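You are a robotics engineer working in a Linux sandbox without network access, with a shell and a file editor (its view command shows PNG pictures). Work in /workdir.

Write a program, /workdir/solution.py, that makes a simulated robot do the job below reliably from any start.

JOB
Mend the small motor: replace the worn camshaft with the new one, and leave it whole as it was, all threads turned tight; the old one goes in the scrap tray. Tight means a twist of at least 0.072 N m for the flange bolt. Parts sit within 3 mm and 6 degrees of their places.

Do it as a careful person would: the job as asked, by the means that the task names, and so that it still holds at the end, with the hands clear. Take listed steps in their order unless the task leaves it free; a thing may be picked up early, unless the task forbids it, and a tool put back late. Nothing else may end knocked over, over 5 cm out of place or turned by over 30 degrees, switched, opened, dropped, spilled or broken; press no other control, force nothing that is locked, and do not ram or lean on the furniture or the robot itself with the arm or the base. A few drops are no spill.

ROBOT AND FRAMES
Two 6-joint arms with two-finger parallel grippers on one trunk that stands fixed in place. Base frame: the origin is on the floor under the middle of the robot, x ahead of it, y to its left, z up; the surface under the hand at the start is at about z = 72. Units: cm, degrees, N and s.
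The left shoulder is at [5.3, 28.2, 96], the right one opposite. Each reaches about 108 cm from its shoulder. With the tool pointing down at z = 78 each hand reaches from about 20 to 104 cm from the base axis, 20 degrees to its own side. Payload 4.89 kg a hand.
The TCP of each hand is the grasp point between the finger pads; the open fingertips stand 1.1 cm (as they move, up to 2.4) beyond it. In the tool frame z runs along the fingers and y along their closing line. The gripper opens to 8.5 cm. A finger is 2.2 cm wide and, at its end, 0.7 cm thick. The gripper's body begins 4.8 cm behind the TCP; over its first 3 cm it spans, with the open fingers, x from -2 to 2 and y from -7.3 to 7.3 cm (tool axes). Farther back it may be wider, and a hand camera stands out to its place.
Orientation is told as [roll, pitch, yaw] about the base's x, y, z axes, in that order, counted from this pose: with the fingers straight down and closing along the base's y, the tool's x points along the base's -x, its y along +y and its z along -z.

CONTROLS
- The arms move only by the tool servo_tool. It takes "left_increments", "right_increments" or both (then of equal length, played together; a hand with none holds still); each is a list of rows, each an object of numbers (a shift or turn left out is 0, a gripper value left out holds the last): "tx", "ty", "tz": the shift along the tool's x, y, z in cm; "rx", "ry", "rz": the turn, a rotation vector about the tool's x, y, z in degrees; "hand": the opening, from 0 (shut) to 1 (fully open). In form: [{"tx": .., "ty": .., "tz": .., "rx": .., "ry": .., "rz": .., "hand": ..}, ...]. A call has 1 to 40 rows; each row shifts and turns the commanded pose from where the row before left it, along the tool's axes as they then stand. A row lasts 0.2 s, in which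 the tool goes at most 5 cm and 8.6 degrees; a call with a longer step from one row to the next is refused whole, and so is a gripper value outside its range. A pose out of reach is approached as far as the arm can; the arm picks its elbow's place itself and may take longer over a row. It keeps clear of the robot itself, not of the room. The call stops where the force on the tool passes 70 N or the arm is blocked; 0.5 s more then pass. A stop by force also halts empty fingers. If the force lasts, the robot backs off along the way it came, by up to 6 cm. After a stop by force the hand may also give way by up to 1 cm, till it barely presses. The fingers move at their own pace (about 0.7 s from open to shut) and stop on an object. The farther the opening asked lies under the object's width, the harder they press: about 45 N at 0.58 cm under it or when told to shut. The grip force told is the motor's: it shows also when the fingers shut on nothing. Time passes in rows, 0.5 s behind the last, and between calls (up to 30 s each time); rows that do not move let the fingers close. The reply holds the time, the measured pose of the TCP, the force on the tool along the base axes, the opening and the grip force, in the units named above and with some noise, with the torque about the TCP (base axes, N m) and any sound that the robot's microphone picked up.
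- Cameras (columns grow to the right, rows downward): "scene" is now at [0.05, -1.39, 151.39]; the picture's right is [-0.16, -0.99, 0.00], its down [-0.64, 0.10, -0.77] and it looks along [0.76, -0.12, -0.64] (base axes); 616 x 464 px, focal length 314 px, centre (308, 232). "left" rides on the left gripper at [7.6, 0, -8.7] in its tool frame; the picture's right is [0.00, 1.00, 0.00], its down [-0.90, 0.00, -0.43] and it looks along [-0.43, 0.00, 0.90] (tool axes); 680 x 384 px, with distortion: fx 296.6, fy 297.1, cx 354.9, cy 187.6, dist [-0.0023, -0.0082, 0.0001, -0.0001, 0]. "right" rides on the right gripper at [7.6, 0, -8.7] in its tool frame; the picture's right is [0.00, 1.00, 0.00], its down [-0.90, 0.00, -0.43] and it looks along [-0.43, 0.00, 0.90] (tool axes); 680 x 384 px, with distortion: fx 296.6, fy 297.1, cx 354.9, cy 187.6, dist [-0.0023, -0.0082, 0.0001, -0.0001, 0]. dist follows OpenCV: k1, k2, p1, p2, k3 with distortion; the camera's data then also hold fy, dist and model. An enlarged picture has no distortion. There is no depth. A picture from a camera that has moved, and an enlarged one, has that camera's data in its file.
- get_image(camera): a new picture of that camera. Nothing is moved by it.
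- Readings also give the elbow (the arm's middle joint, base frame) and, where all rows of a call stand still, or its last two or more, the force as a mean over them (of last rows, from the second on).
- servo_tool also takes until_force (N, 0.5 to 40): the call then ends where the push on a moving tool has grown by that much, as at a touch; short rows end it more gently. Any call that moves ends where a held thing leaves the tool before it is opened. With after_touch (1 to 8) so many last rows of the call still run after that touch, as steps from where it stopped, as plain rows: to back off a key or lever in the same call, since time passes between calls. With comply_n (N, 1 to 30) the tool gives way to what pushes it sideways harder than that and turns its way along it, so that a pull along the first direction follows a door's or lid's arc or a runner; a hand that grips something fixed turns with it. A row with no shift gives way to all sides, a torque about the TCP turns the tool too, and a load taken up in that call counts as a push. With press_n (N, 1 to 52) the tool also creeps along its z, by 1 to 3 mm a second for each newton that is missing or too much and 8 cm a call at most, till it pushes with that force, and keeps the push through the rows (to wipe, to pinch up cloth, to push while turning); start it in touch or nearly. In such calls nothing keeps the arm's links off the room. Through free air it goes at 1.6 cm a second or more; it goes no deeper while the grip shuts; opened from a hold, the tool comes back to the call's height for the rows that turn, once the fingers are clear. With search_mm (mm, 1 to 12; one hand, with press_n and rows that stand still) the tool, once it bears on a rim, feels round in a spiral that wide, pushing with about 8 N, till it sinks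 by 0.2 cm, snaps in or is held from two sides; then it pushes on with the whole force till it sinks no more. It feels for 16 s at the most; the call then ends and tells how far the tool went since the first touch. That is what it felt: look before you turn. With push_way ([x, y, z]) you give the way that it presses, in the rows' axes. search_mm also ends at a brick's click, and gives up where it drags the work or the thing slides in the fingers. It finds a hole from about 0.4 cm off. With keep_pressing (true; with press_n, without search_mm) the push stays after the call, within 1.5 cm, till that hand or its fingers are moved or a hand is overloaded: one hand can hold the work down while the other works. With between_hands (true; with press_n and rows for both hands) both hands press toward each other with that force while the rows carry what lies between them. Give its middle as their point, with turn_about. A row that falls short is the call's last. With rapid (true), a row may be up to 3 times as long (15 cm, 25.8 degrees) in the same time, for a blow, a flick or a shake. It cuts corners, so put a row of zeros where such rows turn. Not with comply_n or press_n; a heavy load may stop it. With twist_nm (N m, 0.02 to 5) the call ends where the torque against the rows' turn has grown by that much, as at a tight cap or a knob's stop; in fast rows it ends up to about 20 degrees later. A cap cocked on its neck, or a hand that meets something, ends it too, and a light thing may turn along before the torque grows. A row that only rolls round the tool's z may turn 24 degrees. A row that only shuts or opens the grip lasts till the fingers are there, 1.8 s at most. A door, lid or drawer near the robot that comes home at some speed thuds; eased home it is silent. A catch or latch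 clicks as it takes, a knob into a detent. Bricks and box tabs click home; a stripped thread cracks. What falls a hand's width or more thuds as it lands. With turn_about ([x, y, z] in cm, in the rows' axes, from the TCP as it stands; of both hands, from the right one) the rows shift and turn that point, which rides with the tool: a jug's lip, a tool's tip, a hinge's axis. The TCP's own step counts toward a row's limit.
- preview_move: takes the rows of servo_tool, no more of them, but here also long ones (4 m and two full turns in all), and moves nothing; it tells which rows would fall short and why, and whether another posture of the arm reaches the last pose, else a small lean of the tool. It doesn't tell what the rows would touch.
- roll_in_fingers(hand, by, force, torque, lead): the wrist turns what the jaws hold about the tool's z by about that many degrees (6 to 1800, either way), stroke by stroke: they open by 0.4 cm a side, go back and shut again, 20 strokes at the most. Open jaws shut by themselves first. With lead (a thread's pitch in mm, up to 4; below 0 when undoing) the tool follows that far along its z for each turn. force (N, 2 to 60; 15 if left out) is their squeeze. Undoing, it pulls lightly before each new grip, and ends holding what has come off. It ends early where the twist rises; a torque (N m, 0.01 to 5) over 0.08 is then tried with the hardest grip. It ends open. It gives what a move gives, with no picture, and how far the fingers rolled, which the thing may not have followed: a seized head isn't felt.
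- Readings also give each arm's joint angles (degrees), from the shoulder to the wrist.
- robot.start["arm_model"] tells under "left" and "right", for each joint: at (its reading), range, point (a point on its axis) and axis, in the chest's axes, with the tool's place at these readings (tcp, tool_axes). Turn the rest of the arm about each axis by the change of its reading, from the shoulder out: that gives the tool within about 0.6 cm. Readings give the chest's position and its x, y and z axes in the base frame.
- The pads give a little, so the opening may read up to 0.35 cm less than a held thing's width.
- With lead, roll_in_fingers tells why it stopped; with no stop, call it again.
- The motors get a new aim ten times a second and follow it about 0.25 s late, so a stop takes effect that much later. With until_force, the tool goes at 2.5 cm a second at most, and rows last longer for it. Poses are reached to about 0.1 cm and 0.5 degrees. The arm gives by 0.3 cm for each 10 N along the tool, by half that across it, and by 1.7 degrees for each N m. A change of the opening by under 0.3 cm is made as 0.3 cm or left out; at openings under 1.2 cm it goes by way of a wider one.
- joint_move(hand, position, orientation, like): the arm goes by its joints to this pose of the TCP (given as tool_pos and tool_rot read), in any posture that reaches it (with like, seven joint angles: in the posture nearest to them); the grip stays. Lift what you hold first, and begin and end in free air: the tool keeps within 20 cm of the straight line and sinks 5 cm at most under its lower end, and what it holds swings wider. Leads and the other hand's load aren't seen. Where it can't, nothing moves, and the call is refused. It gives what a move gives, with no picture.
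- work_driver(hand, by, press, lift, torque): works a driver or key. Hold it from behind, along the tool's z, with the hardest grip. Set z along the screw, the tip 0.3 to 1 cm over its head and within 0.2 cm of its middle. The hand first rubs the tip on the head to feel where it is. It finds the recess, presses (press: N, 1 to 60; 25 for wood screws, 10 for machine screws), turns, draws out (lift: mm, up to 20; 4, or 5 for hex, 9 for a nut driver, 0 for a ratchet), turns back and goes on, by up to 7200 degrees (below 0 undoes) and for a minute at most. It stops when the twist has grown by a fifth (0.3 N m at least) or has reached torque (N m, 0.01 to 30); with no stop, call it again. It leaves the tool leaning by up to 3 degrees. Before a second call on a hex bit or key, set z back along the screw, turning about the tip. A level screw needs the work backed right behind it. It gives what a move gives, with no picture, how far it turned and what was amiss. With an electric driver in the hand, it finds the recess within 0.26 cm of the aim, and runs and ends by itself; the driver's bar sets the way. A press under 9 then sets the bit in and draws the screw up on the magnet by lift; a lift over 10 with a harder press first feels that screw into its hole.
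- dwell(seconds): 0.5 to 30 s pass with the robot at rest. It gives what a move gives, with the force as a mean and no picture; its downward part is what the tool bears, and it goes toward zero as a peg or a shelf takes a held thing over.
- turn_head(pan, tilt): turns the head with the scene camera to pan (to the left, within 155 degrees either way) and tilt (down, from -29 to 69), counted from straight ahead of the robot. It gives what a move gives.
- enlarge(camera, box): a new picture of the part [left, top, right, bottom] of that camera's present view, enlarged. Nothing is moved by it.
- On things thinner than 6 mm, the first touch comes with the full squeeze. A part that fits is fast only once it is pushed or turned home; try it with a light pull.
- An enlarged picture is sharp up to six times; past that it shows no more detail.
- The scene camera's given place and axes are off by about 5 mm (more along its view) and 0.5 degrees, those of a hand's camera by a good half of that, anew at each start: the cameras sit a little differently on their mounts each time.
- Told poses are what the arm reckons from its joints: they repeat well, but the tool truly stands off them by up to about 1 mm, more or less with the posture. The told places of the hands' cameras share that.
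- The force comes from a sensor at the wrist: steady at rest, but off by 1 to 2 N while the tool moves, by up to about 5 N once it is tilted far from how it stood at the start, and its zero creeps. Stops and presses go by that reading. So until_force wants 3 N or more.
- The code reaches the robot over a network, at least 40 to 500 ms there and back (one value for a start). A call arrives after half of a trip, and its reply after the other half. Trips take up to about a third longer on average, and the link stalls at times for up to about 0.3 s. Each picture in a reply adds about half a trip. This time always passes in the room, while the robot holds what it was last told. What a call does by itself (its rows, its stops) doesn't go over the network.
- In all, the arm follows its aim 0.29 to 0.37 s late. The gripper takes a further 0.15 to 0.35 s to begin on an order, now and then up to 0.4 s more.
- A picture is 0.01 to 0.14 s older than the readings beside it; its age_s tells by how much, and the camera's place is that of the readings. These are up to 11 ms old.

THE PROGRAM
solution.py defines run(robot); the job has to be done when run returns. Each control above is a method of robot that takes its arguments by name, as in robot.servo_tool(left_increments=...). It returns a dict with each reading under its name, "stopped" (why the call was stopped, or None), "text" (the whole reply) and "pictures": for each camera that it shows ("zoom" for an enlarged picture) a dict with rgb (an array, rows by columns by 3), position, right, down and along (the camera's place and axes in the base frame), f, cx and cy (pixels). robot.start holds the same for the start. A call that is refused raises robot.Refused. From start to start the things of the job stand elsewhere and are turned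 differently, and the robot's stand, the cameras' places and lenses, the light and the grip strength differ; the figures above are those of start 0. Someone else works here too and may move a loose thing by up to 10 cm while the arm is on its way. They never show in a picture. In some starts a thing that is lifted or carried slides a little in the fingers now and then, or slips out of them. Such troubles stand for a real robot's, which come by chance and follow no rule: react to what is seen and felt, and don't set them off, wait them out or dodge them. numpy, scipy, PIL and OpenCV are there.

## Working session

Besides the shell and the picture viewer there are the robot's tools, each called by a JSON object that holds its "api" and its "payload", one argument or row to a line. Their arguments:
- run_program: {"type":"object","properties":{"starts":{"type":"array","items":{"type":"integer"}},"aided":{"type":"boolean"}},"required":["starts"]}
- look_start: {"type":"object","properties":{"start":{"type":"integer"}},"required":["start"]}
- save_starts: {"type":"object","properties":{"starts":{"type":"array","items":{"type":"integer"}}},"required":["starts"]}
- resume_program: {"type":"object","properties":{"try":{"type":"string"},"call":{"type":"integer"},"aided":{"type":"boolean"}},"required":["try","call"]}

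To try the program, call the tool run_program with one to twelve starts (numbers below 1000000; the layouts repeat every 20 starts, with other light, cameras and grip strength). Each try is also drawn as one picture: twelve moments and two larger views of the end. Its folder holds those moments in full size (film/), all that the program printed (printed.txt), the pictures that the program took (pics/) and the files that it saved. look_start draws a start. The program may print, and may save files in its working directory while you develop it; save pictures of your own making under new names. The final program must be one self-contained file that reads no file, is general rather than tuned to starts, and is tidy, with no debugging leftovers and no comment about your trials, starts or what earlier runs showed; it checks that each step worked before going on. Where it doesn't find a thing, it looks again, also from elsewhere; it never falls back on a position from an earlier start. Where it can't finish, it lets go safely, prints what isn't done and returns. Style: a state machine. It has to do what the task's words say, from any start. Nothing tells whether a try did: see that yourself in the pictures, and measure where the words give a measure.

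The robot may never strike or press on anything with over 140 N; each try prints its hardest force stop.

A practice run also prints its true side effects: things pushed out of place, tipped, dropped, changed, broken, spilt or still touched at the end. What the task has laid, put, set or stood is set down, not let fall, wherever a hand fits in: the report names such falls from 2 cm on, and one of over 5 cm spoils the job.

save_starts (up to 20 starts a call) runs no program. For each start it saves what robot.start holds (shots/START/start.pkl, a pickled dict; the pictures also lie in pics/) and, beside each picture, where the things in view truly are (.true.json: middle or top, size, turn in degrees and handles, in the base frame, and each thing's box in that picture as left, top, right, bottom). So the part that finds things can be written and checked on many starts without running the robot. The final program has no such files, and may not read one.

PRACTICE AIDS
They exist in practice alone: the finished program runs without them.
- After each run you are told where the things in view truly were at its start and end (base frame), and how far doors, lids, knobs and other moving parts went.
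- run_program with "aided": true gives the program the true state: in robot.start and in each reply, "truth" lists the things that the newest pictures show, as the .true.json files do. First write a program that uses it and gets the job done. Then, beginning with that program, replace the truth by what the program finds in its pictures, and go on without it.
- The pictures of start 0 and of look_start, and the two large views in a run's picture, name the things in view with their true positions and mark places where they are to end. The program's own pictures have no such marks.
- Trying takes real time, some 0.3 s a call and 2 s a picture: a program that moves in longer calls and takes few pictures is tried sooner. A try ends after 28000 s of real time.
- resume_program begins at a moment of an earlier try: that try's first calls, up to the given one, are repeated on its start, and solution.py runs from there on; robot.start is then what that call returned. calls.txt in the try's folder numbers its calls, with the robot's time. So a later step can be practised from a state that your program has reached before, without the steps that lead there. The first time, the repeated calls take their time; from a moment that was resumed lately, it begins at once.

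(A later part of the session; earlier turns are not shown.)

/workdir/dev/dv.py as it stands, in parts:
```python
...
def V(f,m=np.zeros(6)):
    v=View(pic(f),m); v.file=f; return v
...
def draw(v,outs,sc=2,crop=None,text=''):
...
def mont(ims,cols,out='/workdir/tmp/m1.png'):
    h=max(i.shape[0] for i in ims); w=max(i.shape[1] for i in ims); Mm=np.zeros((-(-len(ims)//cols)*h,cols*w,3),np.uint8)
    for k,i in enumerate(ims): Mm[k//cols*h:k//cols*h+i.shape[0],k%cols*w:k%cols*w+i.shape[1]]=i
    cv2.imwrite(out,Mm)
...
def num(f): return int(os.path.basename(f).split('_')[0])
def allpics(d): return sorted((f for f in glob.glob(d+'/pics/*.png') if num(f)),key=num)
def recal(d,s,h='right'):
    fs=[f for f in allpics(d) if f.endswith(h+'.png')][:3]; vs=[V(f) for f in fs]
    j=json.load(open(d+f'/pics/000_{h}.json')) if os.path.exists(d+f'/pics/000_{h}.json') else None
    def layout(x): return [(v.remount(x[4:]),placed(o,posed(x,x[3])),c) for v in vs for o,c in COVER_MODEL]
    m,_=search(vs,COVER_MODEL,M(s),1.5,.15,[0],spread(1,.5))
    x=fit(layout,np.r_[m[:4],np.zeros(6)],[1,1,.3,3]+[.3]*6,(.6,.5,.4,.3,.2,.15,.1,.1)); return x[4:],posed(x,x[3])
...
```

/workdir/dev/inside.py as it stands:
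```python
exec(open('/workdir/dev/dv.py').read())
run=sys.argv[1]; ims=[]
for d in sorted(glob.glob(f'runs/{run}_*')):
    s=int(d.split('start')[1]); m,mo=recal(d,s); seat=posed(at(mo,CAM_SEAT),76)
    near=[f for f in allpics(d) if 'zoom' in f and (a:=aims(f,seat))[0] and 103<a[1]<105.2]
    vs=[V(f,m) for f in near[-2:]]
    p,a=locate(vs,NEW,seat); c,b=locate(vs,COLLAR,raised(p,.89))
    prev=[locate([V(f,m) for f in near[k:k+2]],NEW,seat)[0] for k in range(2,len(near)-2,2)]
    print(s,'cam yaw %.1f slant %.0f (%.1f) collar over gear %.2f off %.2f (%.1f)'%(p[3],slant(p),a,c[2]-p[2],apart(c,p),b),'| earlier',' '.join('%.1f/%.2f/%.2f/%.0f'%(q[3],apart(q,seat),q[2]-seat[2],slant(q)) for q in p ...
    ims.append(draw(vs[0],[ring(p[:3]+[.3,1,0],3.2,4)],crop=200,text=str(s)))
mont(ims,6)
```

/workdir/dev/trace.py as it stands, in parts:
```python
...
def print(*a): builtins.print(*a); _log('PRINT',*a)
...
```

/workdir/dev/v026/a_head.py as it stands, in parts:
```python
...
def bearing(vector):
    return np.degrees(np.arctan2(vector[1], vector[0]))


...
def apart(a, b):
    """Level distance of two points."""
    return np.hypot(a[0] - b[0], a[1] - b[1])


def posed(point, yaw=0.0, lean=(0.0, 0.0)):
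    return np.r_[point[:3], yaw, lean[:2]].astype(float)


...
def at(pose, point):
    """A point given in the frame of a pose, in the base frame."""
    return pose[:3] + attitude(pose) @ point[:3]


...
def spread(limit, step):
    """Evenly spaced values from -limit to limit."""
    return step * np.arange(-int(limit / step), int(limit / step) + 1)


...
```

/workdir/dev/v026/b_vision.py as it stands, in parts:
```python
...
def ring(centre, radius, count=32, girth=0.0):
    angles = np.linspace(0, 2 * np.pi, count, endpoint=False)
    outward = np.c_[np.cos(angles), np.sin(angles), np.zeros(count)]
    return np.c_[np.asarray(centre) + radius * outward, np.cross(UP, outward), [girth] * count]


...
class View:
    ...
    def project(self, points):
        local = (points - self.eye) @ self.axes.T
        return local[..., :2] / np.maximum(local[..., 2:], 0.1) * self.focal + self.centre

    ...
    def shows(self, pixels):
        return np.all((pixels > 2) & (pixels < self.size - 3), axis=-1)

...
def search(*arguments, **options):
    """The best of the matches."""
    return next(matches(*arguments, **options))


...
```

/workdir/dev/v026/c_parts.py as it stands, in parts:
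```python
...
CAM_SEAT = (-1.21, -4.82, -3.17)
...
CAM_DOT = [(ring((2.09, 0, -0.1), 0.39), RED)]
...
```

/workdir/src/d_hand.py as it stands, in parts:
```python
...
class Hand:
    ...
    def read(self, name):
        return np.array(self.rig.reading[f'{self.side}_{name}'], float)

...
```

{"api": "run_program", "payload": {
  "starts": [140,141,147,148,149,151,153,154,155,156,157,159]
}}

```text
start 140: the program ran to its end; ended at 1484 s after 682 calls; force stops 0; side effects: none; picture: runs/027_start140/film.png
truly, at the start (base frame, cm): new camshaft middle [75.5, -17.5, 78.7], turned 10.0 degrees; side cover middle [80.4, 5.0, 87.4], turned -90.0 degrees; flange bolt middle [72.8, 12.6, 86.1], turned -90.0 degrees; flange bolt middle [88.0, 1.8, 86.1], turned -90.0 degrees; flange bolt middle [86.1, 14.1, 86.1], turned -90.0 degrees; scrap tray top [91.5, -23.2, 73.9], turned -90.0 degrees
truly, at the end (base frame, cm): side cover middle [80.4, 5.0, 87.4], turned -90.0 degrees; flange bolt middle [72.8, 12.6, 86.1], turned -113.0 degrees; flange bolt middle [76.5, -4.1, 86.1], turned -47.0 degrees; flange bolt middle [87.9, 1.8, 86.1], turned -171.0 degrees; flange bolt middle [86.0, 14.0, 86.1], turned -144.0 degrees; worn camshaft middle [91.7, -23.2, 76.5], turned -100.0 degrees; scrap tray top [91.5, -23.2, 73.9], turned -90.0 degrees
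A bolt is tight at 0.15 N m.
A bolt is tight at 0.16 N m.
A bolt is tight at 0.17 N m.
A bolt is tight at 0.15 N m.
The motor is mended.

start 141: the program ran to its end; ended at 1454 s after 669 calls; force stops 0; side effects: none; picture: runs/027_start141/film.png
truly, at the start (base frame, cm): new camshaft middle [65.5, -12.5, 78.7], turned 10.0 degrees; side cover middle [70.4, 10.0, 87.4], turned -90.0 degrees; flange bolt middle [62.8, 17.6, 86.1], turned -90.0 degrees; flange bolt middle [66.5, 0.9, 86.1], turned -90.0 degrees; flange bolt middle [78.0, 6.8, 86.1], turned -90.0 degrees; flange bolt middle [76.1, 19.1, 86.1], turned -90.0 degrees; scrap tray top [81.5, -18.2, 73.9], turned -90.0 degrees; small motor middle [71.5, 7.4, 82.7], turned -90.0 degrees; wire brush middle [74.0, -35.0, 74.0], turned -6.0 degrees; scrap tray middle [81.5, -18.2, 75.1], turned -90.0 degrees
truly, at the end (base frame, cm): side cover middle [70.5, 10.0, 87.4], turned -90.0 degrees; flange bolt middle [62.8, 17.7, 86.1], turned -21.0 degrees; flange bolt middle [66.6, 0.9, 86.1], turned 67.0 degrees; flange bolt middle [78.0, 6.8, 86.1], turned 44.0 degrees; flange bolt middle [76.1, 19.0, 86.1], turned 28.0 degrees; worn camshaft middle [81.3, -18.5, 76.5], turned -72.0 degrees; scrap tray top [81.5, -18.2, 73.9], turned -90.0 degrees; rubber mallet middle [58.0, -66.0, 74.9], turned -2.0 degrees
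A bolt is tight at 0.15 N m.
A bolt is tight at 0.15 N m.
A bolt is tight at 0.15 N m.
A bolt is tight at 0.17 N m.
The motor is mended.

start 147: the program ran to its end; ended at 1525 s after 674 calls; force stops 0; side effects: none; picture: runs/027_start147/film.png
truly, at the start (base frame, cm): new camshaft middle [70.5, -17.5, 78.7], turned 10.0 degrees; side cover middle [75.4, 5.0, 87.4], turned -90.0 degrees; flange bolt middle [67.8, 12.6, 86.1], turned -90.0 degrees; flange bolt middle [71.5, -4.1, 86.1], turned -90.0 degrees; flange bolt middle [83.0, 1.8, 86.1], turned -90.0 degrees; flange bolt middle [81.1, 14.1, 86.1], turned -90.0 degrees; scrap tray top [86.5, -23.2, 73.9], turned -90.0 degrees; wire brush middle [79.0, -40.0, 74.0], turned -6.0 degrees; scrap tray middle [86.5, -23.2, 75.1], turned -90.0 degrees; small motor middle [76.5, 2.4, 82.7], turned -90.0 degrees; scrubbing brush middle [88.7, -53.0, 76.2], turned 5.0 degrees; 12 mm tee wrench middle [97.8, 53.2, 78.2], turned -92.0 degrees
truly, at the end (base frame, cm): side cover middle [75.4, 4.9, 87.4], turned -90.0 degrees; flange bolt middle [67.8, 12.6, 86.1], turned -108.0 degrees; flange bolt middle [71.5, -4.1, 86.1], turned -96.0 degrees; flange bolt middle [82.9, 1.7, 86.1], turned -179.0 degrees; flange bolt middle [81.1, 14.0, 86.1], turned -46.0 degrees; worn camshaft middle [86.7, -23.2, 76.5], turned -107.0 degrees; scrap tray top [86.5, -23.2, 73.9], turned -90.0 degrees
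A bolt is tight at 0.15 N m.
A bolt is tight at 0.16 N m.
A bolt is tight at 0.16 N m.
A bolt is tight at 0.17 N m.
The motor is mended.

start 148: the program ran to its end; ended at 1478 s after 697 calls; force stops 0; side effects: none; picture: runs/027_start148/film.png
truly, at the start (base frame, cm): new camshaft middle [70.5, -17.5, 78.7], turned 10.0 degrees; side cover middle [75.4, 5.0, 87.4], turned -90.0 degrees; flange bolt middle [67.8, 12.7, 86.1], turned -90.0 degrees; flange bolt middle [71.5, -4.1, 86.1], turned -90.0 degrees; flange bolt middle [83.0, 1.8, 86.1], turned -90.0 degrees; flange bolt middle [81.1, 14.1, 86.1], turned -90.0 degrees; scrap tray top [86.5, -23.2, 73.9], turned -90.0 degrees; wire brush middle [79.0, -40.0, 74.0], turned -6.0 degrees
truly, at the end (base frame, cm): side cover middle [75.4, 5.0, 87.4], turned -90.0 degrees; flange bolt middle [67.8, 12.6, 86.1], turned -176.0 degrees; flange bolt middle [71.6, -4.1, 86.1], turned 176.0 degrees; flange bolt middle [83.0, 1.8, 86.1], turned -135.0 degrees; flange bolt middle [81.1, 14.0, 86.1], turned -142.0 degrees; worn camshaft middle [86.7, -23.4, 76.5], turned -89.0 degrees; scrap tray top [86.5, -23.2, 73.9], turned -90.0 degrees
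A bolt is tight at 0.18 N m.
A bolt is tight at 0.16 N m.
A bolt is tight at 0.16 N m.
A bolt is tight at 0.16 N m.
The motor is mended.

start 149: the program ran to its end; ended at 1519 s after 685 calls; force stops 0; side effects: none; picture: runs/027_start149/film.png
truly, at the start (base frame, cm): new camshaft middle [70.5, -17.5, 78.7], turned 10.0 degrees; side cover middle [75.4, 5.0, 87.4], turned -90.0 degrees; flange bolt middle [67.8, 12.7, 86.1], turned -90.0 degrees; flange bolt middle [71.5, -4.1, 86.1], turned -90.0 degrees; flange bolt middle [81.1, 14.1, 86.1], turned -90.0 degrees; scrap tray top [86.5, -23.2, 73.9], turned -90.0 degrees; small motor middle [76.5, 2.4, 82.7], turned -90.0 degrees; engine board middle [81.5, 3.0, 74.4], turned -90.0 degrees
truly, at the end (base frame, cm): side cover middle [75.4, 5.0, 87.4], turned -90.0 degrees; flange bolt middle [67.8, 12.6, 86.1], turned -79.0 degrees; flange bolt middle [71.5, -4.1, 86.1], turned -170.0 degrees; flange bolt middle [82.9, 1.8, 86.1], turned -144.0 degrees; flange bolt middle [81.1, 14.0, 86.1], turned -122.0 degrees; worn camshaft middle [86.7, -23.2, 76.5], turned -105.0 degrees; scrap tray top [86.5, -23.2, 73.9], turned -90.0 degrees
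A bolt is tight at 0.15 N m.
A bolt is tight at 0.16 N m.
A bolt is tight at 0.15 N m.
A bolt is tight at 0.16 N m.
The motor is mended.

start 151: the program ran to its end; ended at 1439 s after 686 calls; force stops 0; side effects: none; picture: runs/027_start151/film.png
truly, at the start (base frame, cm): new camshaft middle [65.5, -12.5, 78.7], turned 10.0 degrees; side cover middle [70.4, 10.0, 87.4], turned -90.0 degrees; flange bolt middle [62.8, 17.6, 86.1], turned -90.0 degrees; flange bolt middle [66.5, 0.9, 86.1], turned -90.0 degrees; flange bolt middle [78.0, 6.8, 86.1], turned -90.0 degrees; flange bolt middle [76.1, 19.1, 86.1], turned -90.0 degrees; scrap tray top [81.5, -18.2, 73.9], turned -90.0 degrees; small motor middle [71.5, 7.4, 82.7], turned -90.0 degrees; engine board middle [76.5, 8.0, 74.4], turned -90.0 degrees
truly, at the end (base frame, cm): side cover middle [70.3, 10.0, 87.4], turned -90.0 degrees; flange bolt middle [62.8, 17.6, 86.1], turned -146.0 degrees; flange bolt middle [66.5, 0.9, 86.1], turned -127.0 degrees; flange bolt middle [78.0, 6.8, 86.1], turned -174.0 degrees; flange bolt middle [76.1, 19.1, 86.1], turned -150.0 degrees; worn camshaft middle [82.7, -17.7, 76.5], turned -129.0 degrees; scrap tray top [81.5, -18.2, 73.9], turned -90.0 degrees; rubber mallet middle [58.0, -66.0, 74.9], turned -2.0 degrees
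A bolt is tight at 0.17 N m.
A bolt is tight at 0.17 N m.
A bolt is tight at 0.17 N m.
A bolt is tight at 0.15 N m.
The motor is mended.

start 153: the program ran to its end; ended at 1604 s after 669 calls; force stops 0; side effects: none; picture: runs/027_start153/film.png
truly, at the start (base frame, cm): new camshaft middle [65.5, -12.5, 78.7], turned 10.0 degrees; side cover middle [70.4, 10.0, 87.4], turned -90.0 degrees; flange bolt middle [62.8, 17.6, 86.1], turned -90.0 degrees; flange bolt middle [66.5, 0.9, 86.1], turned -90.0 degrees; flange bolt middle [78.0, 6.8, 86.1], turned -90.0 degrees; flange bolt middle [76.1, 19.1, 86.1], turned -90.0 degrees; scrap tray top [81.5, -18.2, 73.9], turned -90.0 degrees; small motor middle [71.5, 7.4, 82.7], turned -90.0 degrees; scrap tray middle [81.5, -18.2, 75.1], turned -90.0 degrees; wire brush middle [74.0, -35.0, 74.0], turned -6.0 degrees
truly, at the end (base frame, cm): side cover middle [70.4, 10.0, 87.4], turned -90.0 degrees; flange bolt middle [62.8, 17.7, 86.1], turned 81.0 degrees; flange bolt middle [66.5, 0.9, 86.1], turned -157.0 degrees; flange bolt middle [78.0, 6.8, 86.1], turned -128.0 degrees; flange bolt middle [76.1, 19.1, 86.1], turned -157.0 degrees; worn camshaft middle [81.8, -18.4, 76.5], turned -103.0 degrees; scrap tray top [81.5, -18.2, 73.9], turned -90.0 degrees; rubber mallet middle [58.0, -66.0, 74.9], turned -2.0 degrees
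A bolt is tight at 0.16 N m.
A bolt is tight at 0.15 N m.
A bolt is tight at 0.15 N m.
A bolt is tight at 0.16 N m.
The motor is mended.

start 154: the program ran to its end; ended at 1725 s after 701 calls; force stops 0; side effects: none; picture: runs/027_start154/film.png
truly, at the start (base frame, cm): new camshaft middle [75.5, -17.5, 78.7], turned 10.0 degrees; side cover middle [80.4, 5.0, 87.4], turned -90.0 degrees; flange bolt middle [72.8, 12.6, 86.1], turned -90.0 degrees; flange bolt middle [76.5, -4.1, 86.1], turned -90.0 degrees; flange bolt middle [88.0, 1.8, 86.1], turned -90.0 degrees; flange bolt middle [86.1, 14.1, 86.1], turned -90.0 degrees; scrap tray top [91.5, -23.2, 73.9], turned -90.0 degrees
truly, at the end (base frame, cm): side cover middle [80.4, 5.0, 87.4], turned -90.0 degrees; flange bolt middle [72.8, 12.7, 86.1], turned -179.0 degrees; flange bolt middle [76.5, -4.0, 86.1], turned 146.0 degrees; flange bolt middle [88.0, 1.8, 86.1], turned -128.0 degrees; flange bolt middle [86.1, 14.1, 86.1], turned -174.0 degrees; worn camshaft middle [91.1, -22.9, 76.5], turned -76.0 degrees; scrap tray top [91.5, -23.2, 73.9], turned -90.0 degrees
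A bolt is tight at 0.16 N m.
A bolt is tight at 0.18 N m.
A bolt is tight at 0.15 N m.
A bolt is tight at 0.18 N m.
The motor is mended.

start 155: the program ran to its end; ended at 1850 s after 788 calls; force stops 0; side effects: none; picture: runs/027_start155/film.png
truly, at the start (base frame, cm): new camshaft middle [70.5, -22.5, 78.7], turned 10.0 degrees; side cover middle [75.4, 0.0, 87.4], turned -90.0 degrees; flange bolt middle [67.8, 7.7, 86.1], turned -90.0 degrees; flange bolt middle [71.5, -9.1, 86.1], turned -90.0 degrees; flange bolt middle [83.0, -3.2, 86.1], turned -90.0 degrees; flange bolt middle [81.1, 9.1, 86.1], turned -90.0 degrees; scrap tray top [86.5, -28.2, 73.9], turned -90.0 degrees; wire brush middle [79.0, -45.0, 74.0], turned -6.0 degrees; scrap tray middle [86.5, -28.2, 75.1], turned -90.0 degrees; scrubbing brush middle [88.7, -58.0, 76.2], turned 5.0 degrees; small motor middle [76.5, -2.6, 82.7], turned -90.0 degrees; 12 mm tee wrench middle [97.7, 48.2, 78.2], turned -92.0 degrees
truly, at the end (base frame, cm): side cover middle [75.4, 0.0, 87.4], turned -90.0 degrees; flange bolt middle [67.8, 7.7, 86.1], turned -135.0 degrees; flange bolt middle [71.5, -9.1, 86.1], turned -131.0 degrees; flange bolt middle [83.0, -3.2, 86.1], turned -30.0 degrees; flange bolt middle [81.1, 9.0, 86.1], turned 152.0 degrees; worn camshaft middle [86.0, -28.2, 76.5], turned -75.0 degrees; scrap tray top [86.5, -28.2, 73.9], turned -90.0 degrees
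Trying to take off the cover: the cover slipped out of the fingers.
Trying to take off the cover: the cover does not come up.
A bolt is tight at 0.16 N m.
A bolt is tight at 0.16 N m.
A bolt is tight at 0.16 N m.
A bolt is tight at 0.16 N m.
The motor is mended.

start 156: the program ran to its end; ended at 1591 s after 695 calls; force stops 0; side effects: none; picture: runs/027_start156/film.png
truly, at the start (base frame, cm): new camshaft middle [70.5, -17.5, 78.7], turned 10.0 degrees; side cover middle [75.4, 5.0, 87.4], turned -90.0 degrees; flange bolt middle [67.8, 12.6, 86.1], turned -90.0 degrees; flange bolt middle [71.5, -4.1, 86.1], turned -90.0 degrees; flange bolt middle [83.0, 1.8, 86.1], turned -90.0 degrees; flange bolt middle [81.1, 14.1, 86.1], turned -90.0 degrees; scrap tray top [86.5, -23.2, 73.9], turned -90.0 degrees; small motor middle [76.5, 2.4, 82.7], turned -90.0 degrees
truly, at the end (base frame, cm): side cover middle [75.4, 5.0, 87.4], turned -90.0 degrees; flange bolt middle [67.8, 12.7, 86.1], turned 6.0 degrees; flange bolt middle [71.5, -4.1, 86.1], turned -108.0 degrees; flange bolt middle [83.0, 1.8, 86.1], turned -122.0 degrees; flange bolt middle [81.1, 14.1, 86.1], turned -173.0 degrees; worn camshaft middle [86.5, -23.0, 76.5], turned -104.0 degrees; scrap tray top [86.5, -23.2, 73.9], turned -90.0 degrees
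A bolt is tight at 0.18 N m.
A bolt is tight at 0.17 N m.
A bolt is tight at 0.17 N m.
A bolt is tight at 0.18 N m.
The motor is mended.

start 157: the program ran to its end; ended at 1640 s after 743 calls; force stops 0; side effects: none; picture: runs/027_start157/film.png
truly, at the start (base frame, cm): new camshaft middle [70.5, -17.5, 78.7], turned 10.0 degrees; side cover middle [75.4, 5.0, 87.4], turned -90.0 degrees; flange bolt middle [67.8, 12.6, 86.1], turned -90.0 degrees; flange bolt middle [71.5, -4.1, 86.1], turned -90.0 degrees; flange bolt middle [83.0, 1.8, 86.1], turned -90.0 degrees; flange bolt middle [81.1, 14.1, 86.1], turned -90.0 degrees; scrap tray top [86.5, -23.2, 73.9], turned -90.0 degrees; wire brush middle [79.0, -40.0, 74.0], turned -6.0 degrees; scrap tray middle [86.5, -23.2, 75.1], turned -90.0 degrees; small motor middle [76.5, 2.4, 82.7], turned -90.0 degrees
truly, at the end (base frame, cm): side cover middle [75.4, 4.9, 87.4], turned -90.0 degrees; flange bolt middle [67.8, 12.6, 86.1], turned -143.0 degrees; flange bolt middle [71.5, -4.1, 86.1], turned -85.0 degrees; flange bolt middle [83.0, 1.7, 86.1], turned 37.0 degrees; flange bolt middle [81.1, 14.0, 86.1], turned -91.0 degrees; worn camshaft middle [87.1, -23.4, 76.5], turned -106.0 degrees; scrap tray top [86.5, -23.2, 73.9], turned -90.0 degrees
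Trying to put the thrust collar back: the collar slipped out of the fingers.
Trying to put the cover back: the cover slipped out of the fingers.
A bolt is tight at 0.17 N m.
A bolt is tight at 0.17 N m.
A bolt is tight at 0.16 N m.
A bolt is tight at 0.17 N m.
The motor is mended.

start 159: the program ran to its end; ended at 1510 s after 674 calls; force stops 0; side effects: none; picture: runs/027_start159/film.png
truly, at the start (base frame, cm): new camshaft middle [65.5, -22.5, 78.7], turned 10.0 degrees; side cover middle [70.4, 0.0, 87.4], turned -90.0 degrees; flange bolt middle [62.8, 7.6, 86.1], turned -90.0 degrees; flange bolt middle [66.5, -9.1, 86.1], turned -90.0 degrees; flange bolt middle [76.1, 9.1, 86.1], turned -90.0 degrees; scrap tray top [81.5, -28.2, 73.9], turned -90.0 degrees; small motor middle [71.5, -2.6, 82.7], turned -90.0 degrees; engine board middle [76.5, -2.0, 74.4], turned -90.0 degrees; scrap tray middle [81.5, -28.2, 75.1], turned -90.0 degrees
truly, at the end (base frame, cm): side cover middle [70.4, 0.0, 87.4], turned -90.0 degrees; flange bolt middle [62.8, 7.6, 86.1], turned 173.0 degrees; flange bolt middle [66.5, -9.1, 86.1], turned -96.0 degrees; flange bolt middle [77.9, -3.2, 86.1], turned 62.0 degrees; flange bolt middle [76.1, 9.1, 86.1], turned 124.0 degrees; worn camshaft middle [81.7, -28.1, 76.5], turned -100.0 degrees; scrap tray top [81.5, -28.2, 73.9], turned -90.0 degrees
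A bolt is tight at 0.17 N m.
A bolt is tight at 0.17 N m.
A bolt is tight at 0.17 N m.
A bolt is tight at 0.18 N m.
The motor is mended.
```

```bash
cd /workdir && sed -i "s/,'| earlier'.*for q in prev),flush/,flush/; /^    prev=/d" dev/inside.py && python3 dev/inside.py 027; cmp solution.py runs/027_start155/solution.py && echo same; grep -n -i -E "open\(|truth|debug|trial|start [0-9]|TODO" solution.py
```

```text
140 cam yaw 75.8 slant 0 (1.9) collar over gear 0.80 off 0.05 (1.3)
141 cam yaw 75.3 slant 0 (1.9) collar over gear 0.83 off 0.05 (1.2)
147 cam yaw 75.5 slant 0 (2.0) collar over gear 0.89 off 0.05 (1.3)
148 cam yaw 75.5 slant 0 (1.9) collar over gear 0.79 off 0.07 (1.3)
149 cam yaw 76.6 slant 0 (1.9) collar over gear 0.80 off 0.01 (1.3)
151 cam yaw 78.6 slant 0 (1.9) collar over gear 0.81 off 0.08 (1.3)
153 cam yaw 75.6 slant 0 (2.0) collar over gear 0.79 off 0.05 (1.2)
154 cam yaw 74.9 slant 0 (2.0) collar over gear 0.78 off 0.04 (1.2)
155 cam yaw 75.5 slant 0 (2.0) collar over gear 0.77 off 0.05 (1.3)
156 cam yaw 77.0 slant 0 (1.9) collar over gear 0.81 off 0.03 (1.2)
157 cam yaw 94.4 slant 0 (1.8) collar over gear 0.76 off 0.03 (1.3)
159 cam yaw 79.0 slant 0 (2.0) collar over gear 0.71 off 0.05 (1.2)
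same
```

View /workdir/tmp/m1.png

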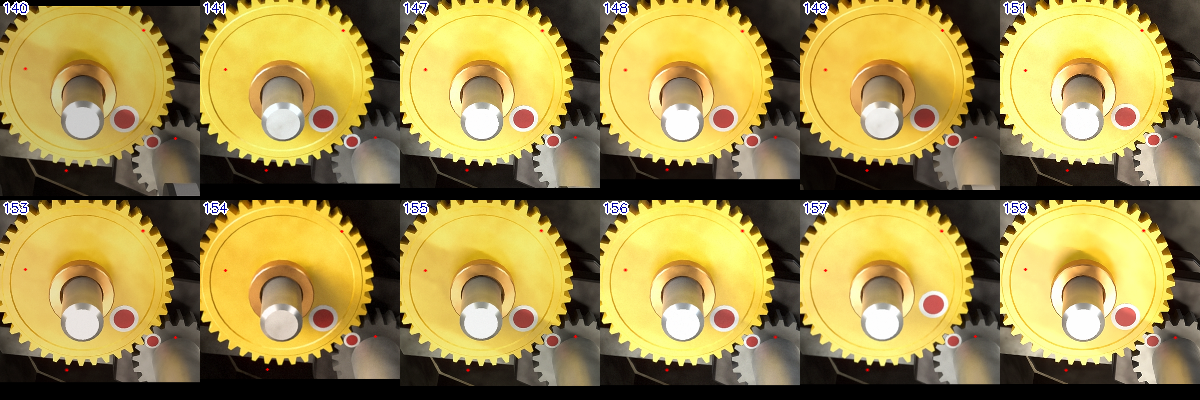

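View /workdir/runs/027_start155/film.png

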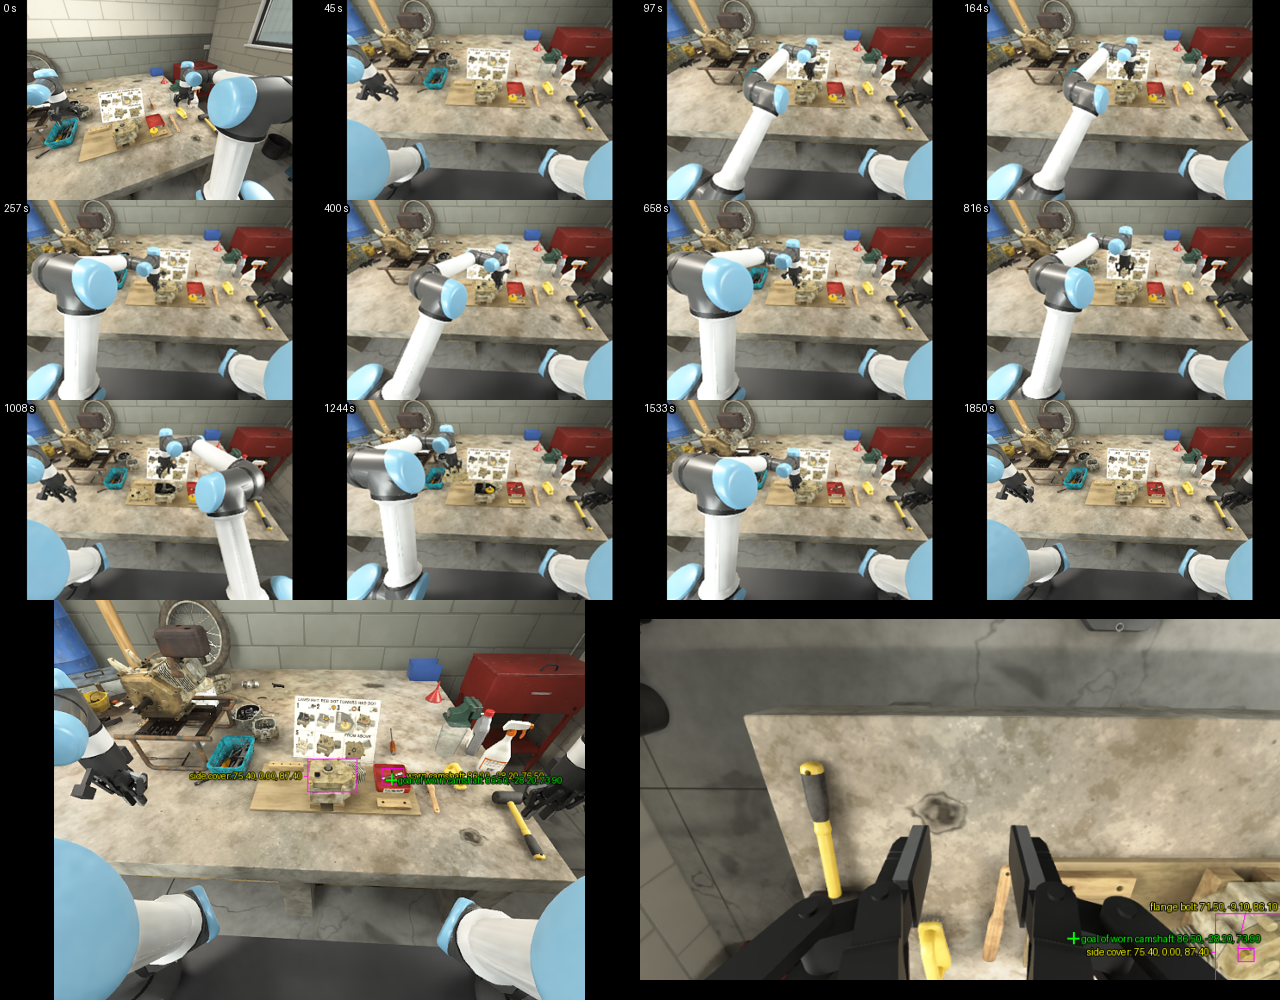

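```bash
cd /workdir && cat > tmp/t11.py <<'E'
exec(open('/workdir/dev/dv.py').read())
s=157; d='runs/027_start157'; m,mo=recal(d,s); seat=posed(at(mo,CAM_SEAT),76); ims=[]
for f in allpics(d):
    if num(f)<395 or num(f)>520: continue
    v=V(f,m)
    if v.shows(v.project(seat[:3])) and apart(v.eye,seat)<16:
        p,sc=search([v],CAM_DOT,seat,.3,.05,spread(40,1))
        ims.append(draw(v,[ring(seat[:3]+[0,.5,0],3.6,4)],crop=200,text='%d z%.0f dot %.0f (%.1f)'%(num(f),v.eye[2],bearing(at(p,(2.09,0,0))-seat[:3]),sc)))
mont(ims[:24],6)
E
python3 tmp/t11.py; cp -r runs/027_start157/pics tmp/keep/157pics
```

```text
(no output)
```

View /workdir/tmp/m1.png

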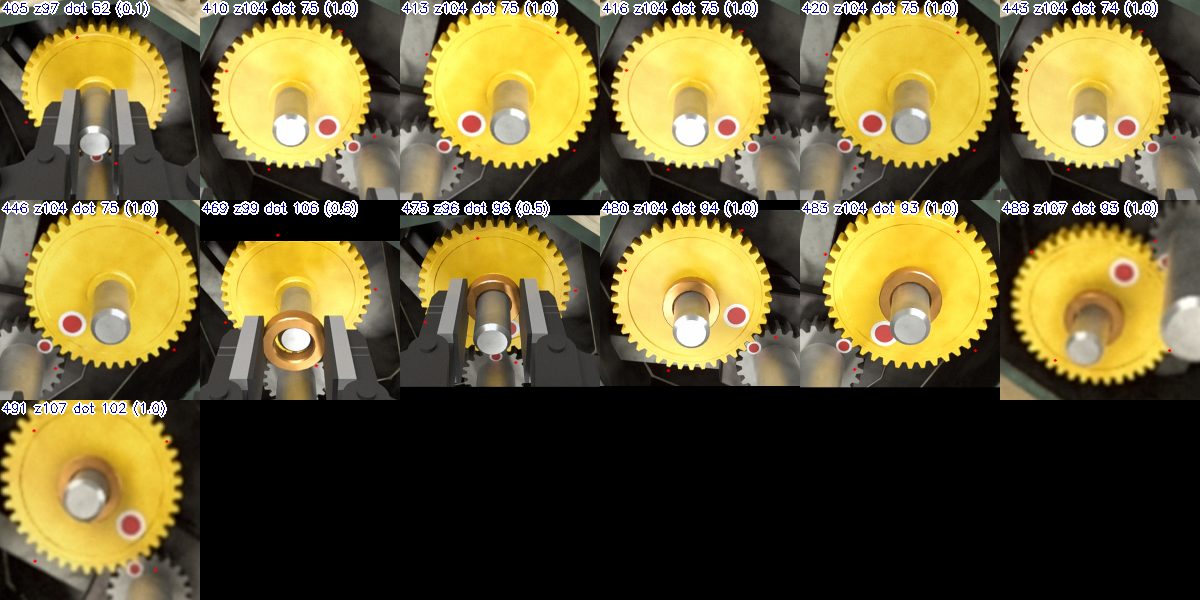

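```bash
cd /workdir && python3 - <<'E'
import glob,re,numpy as np,collections
T=collections.Counter()
for f in sorted(glob.glob('runs/0*_start*/log.txt')):
    if int(f[5:8])<12: continue
    st=None; seq=[]
    def flush():
        if st in('FIT_COVER','FIT_COLLAR','FIT_NEW') and seq:
            T[st,'S' in ''.join(seq)]+=1
            if 'S' in ''.join(seq) and st!='FIT_NEW': print(f[5:-8],st,' '.join(seq))
    for l in open(f):
        if '] == ' in l: flush(); st=l.split('== ')[1].strip(); seq=[]
        if 'feel_in' in l and ('until_force' in l or 'search_mm' in l):
            p=re.findall(r'\[([^\]]*)\]',l)[1].split(); seq.append(('S' if 'search_mm' in l else 'z')+p[2])
    flush()
print(sorted(T.items()))
E
grep -A22 "== FIT_COVER" runs/012_start5/log.txt | tail -1 >/dev/null; awk '/== FIT_COVER/{c=1} /== TIGHTEN/{c=0} c' runs/012_start5/log.txt | grep -E "feel_in|held_place|release" | cut -c1-170
```

```text
[(('FIT_COLLAR', False), 14), (('FIT_COVER', False), 4), (('FIT_NEW', False), 16), (('FIT_NEW', True), 2)]
[939]    l look<held_place 2 [75.32 5.98 87.78] [12 -0.3 0] F [-0.7 0.7 -4.4] T 0.02 gap 4.72  
[939] SEARCH held_place [75.39 5.97 87.68 0.1] d [0.08 0 0.04 0] score 0.59 err[0.09 -0.03 0.08 0.1] tilt 0
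[943]    l grip<release 1 [75.32 5.96 87.76] [12 -0.3 0] F [-0.5 0.4 0.5] T 0.03 gap 5.77  
```

```bash
cd /workdir && ls && ls src dev && wc -l src/* solution.py && cat dev/build.sh
```

```text
dev
pics
runs
shots
solution.py
src
start0
tmp
dev:
build.sh
cam.py
dv.py
e1.py
e2.py
e3.py
e4.py
e5.py
e6.py
e7.py
h1.py
hook_all.py
hook_bolt.py
hook_right.py
inject.py
inside.py
lib0.py
lib1.py
mont.py
rec.py
rec.sh
sift.py
stat.py
sub.py
trace.py
v012
v016
v023
v025
v026

src:
a_head.py
b_vision.py
c_parts.py
d_hand.py
e_job.py
   105 src/a_head.py
   206 src/b_vision.py
   249 src/c_parts.py
   262 src/d_hand.py
   535 src/e_job.py
  1357 solution.py
  2714 total
cd /workdir; cat src/[a-e]_*.py "$@" > solution.py; python3 -c "import solution" && wc -l solution.py
```

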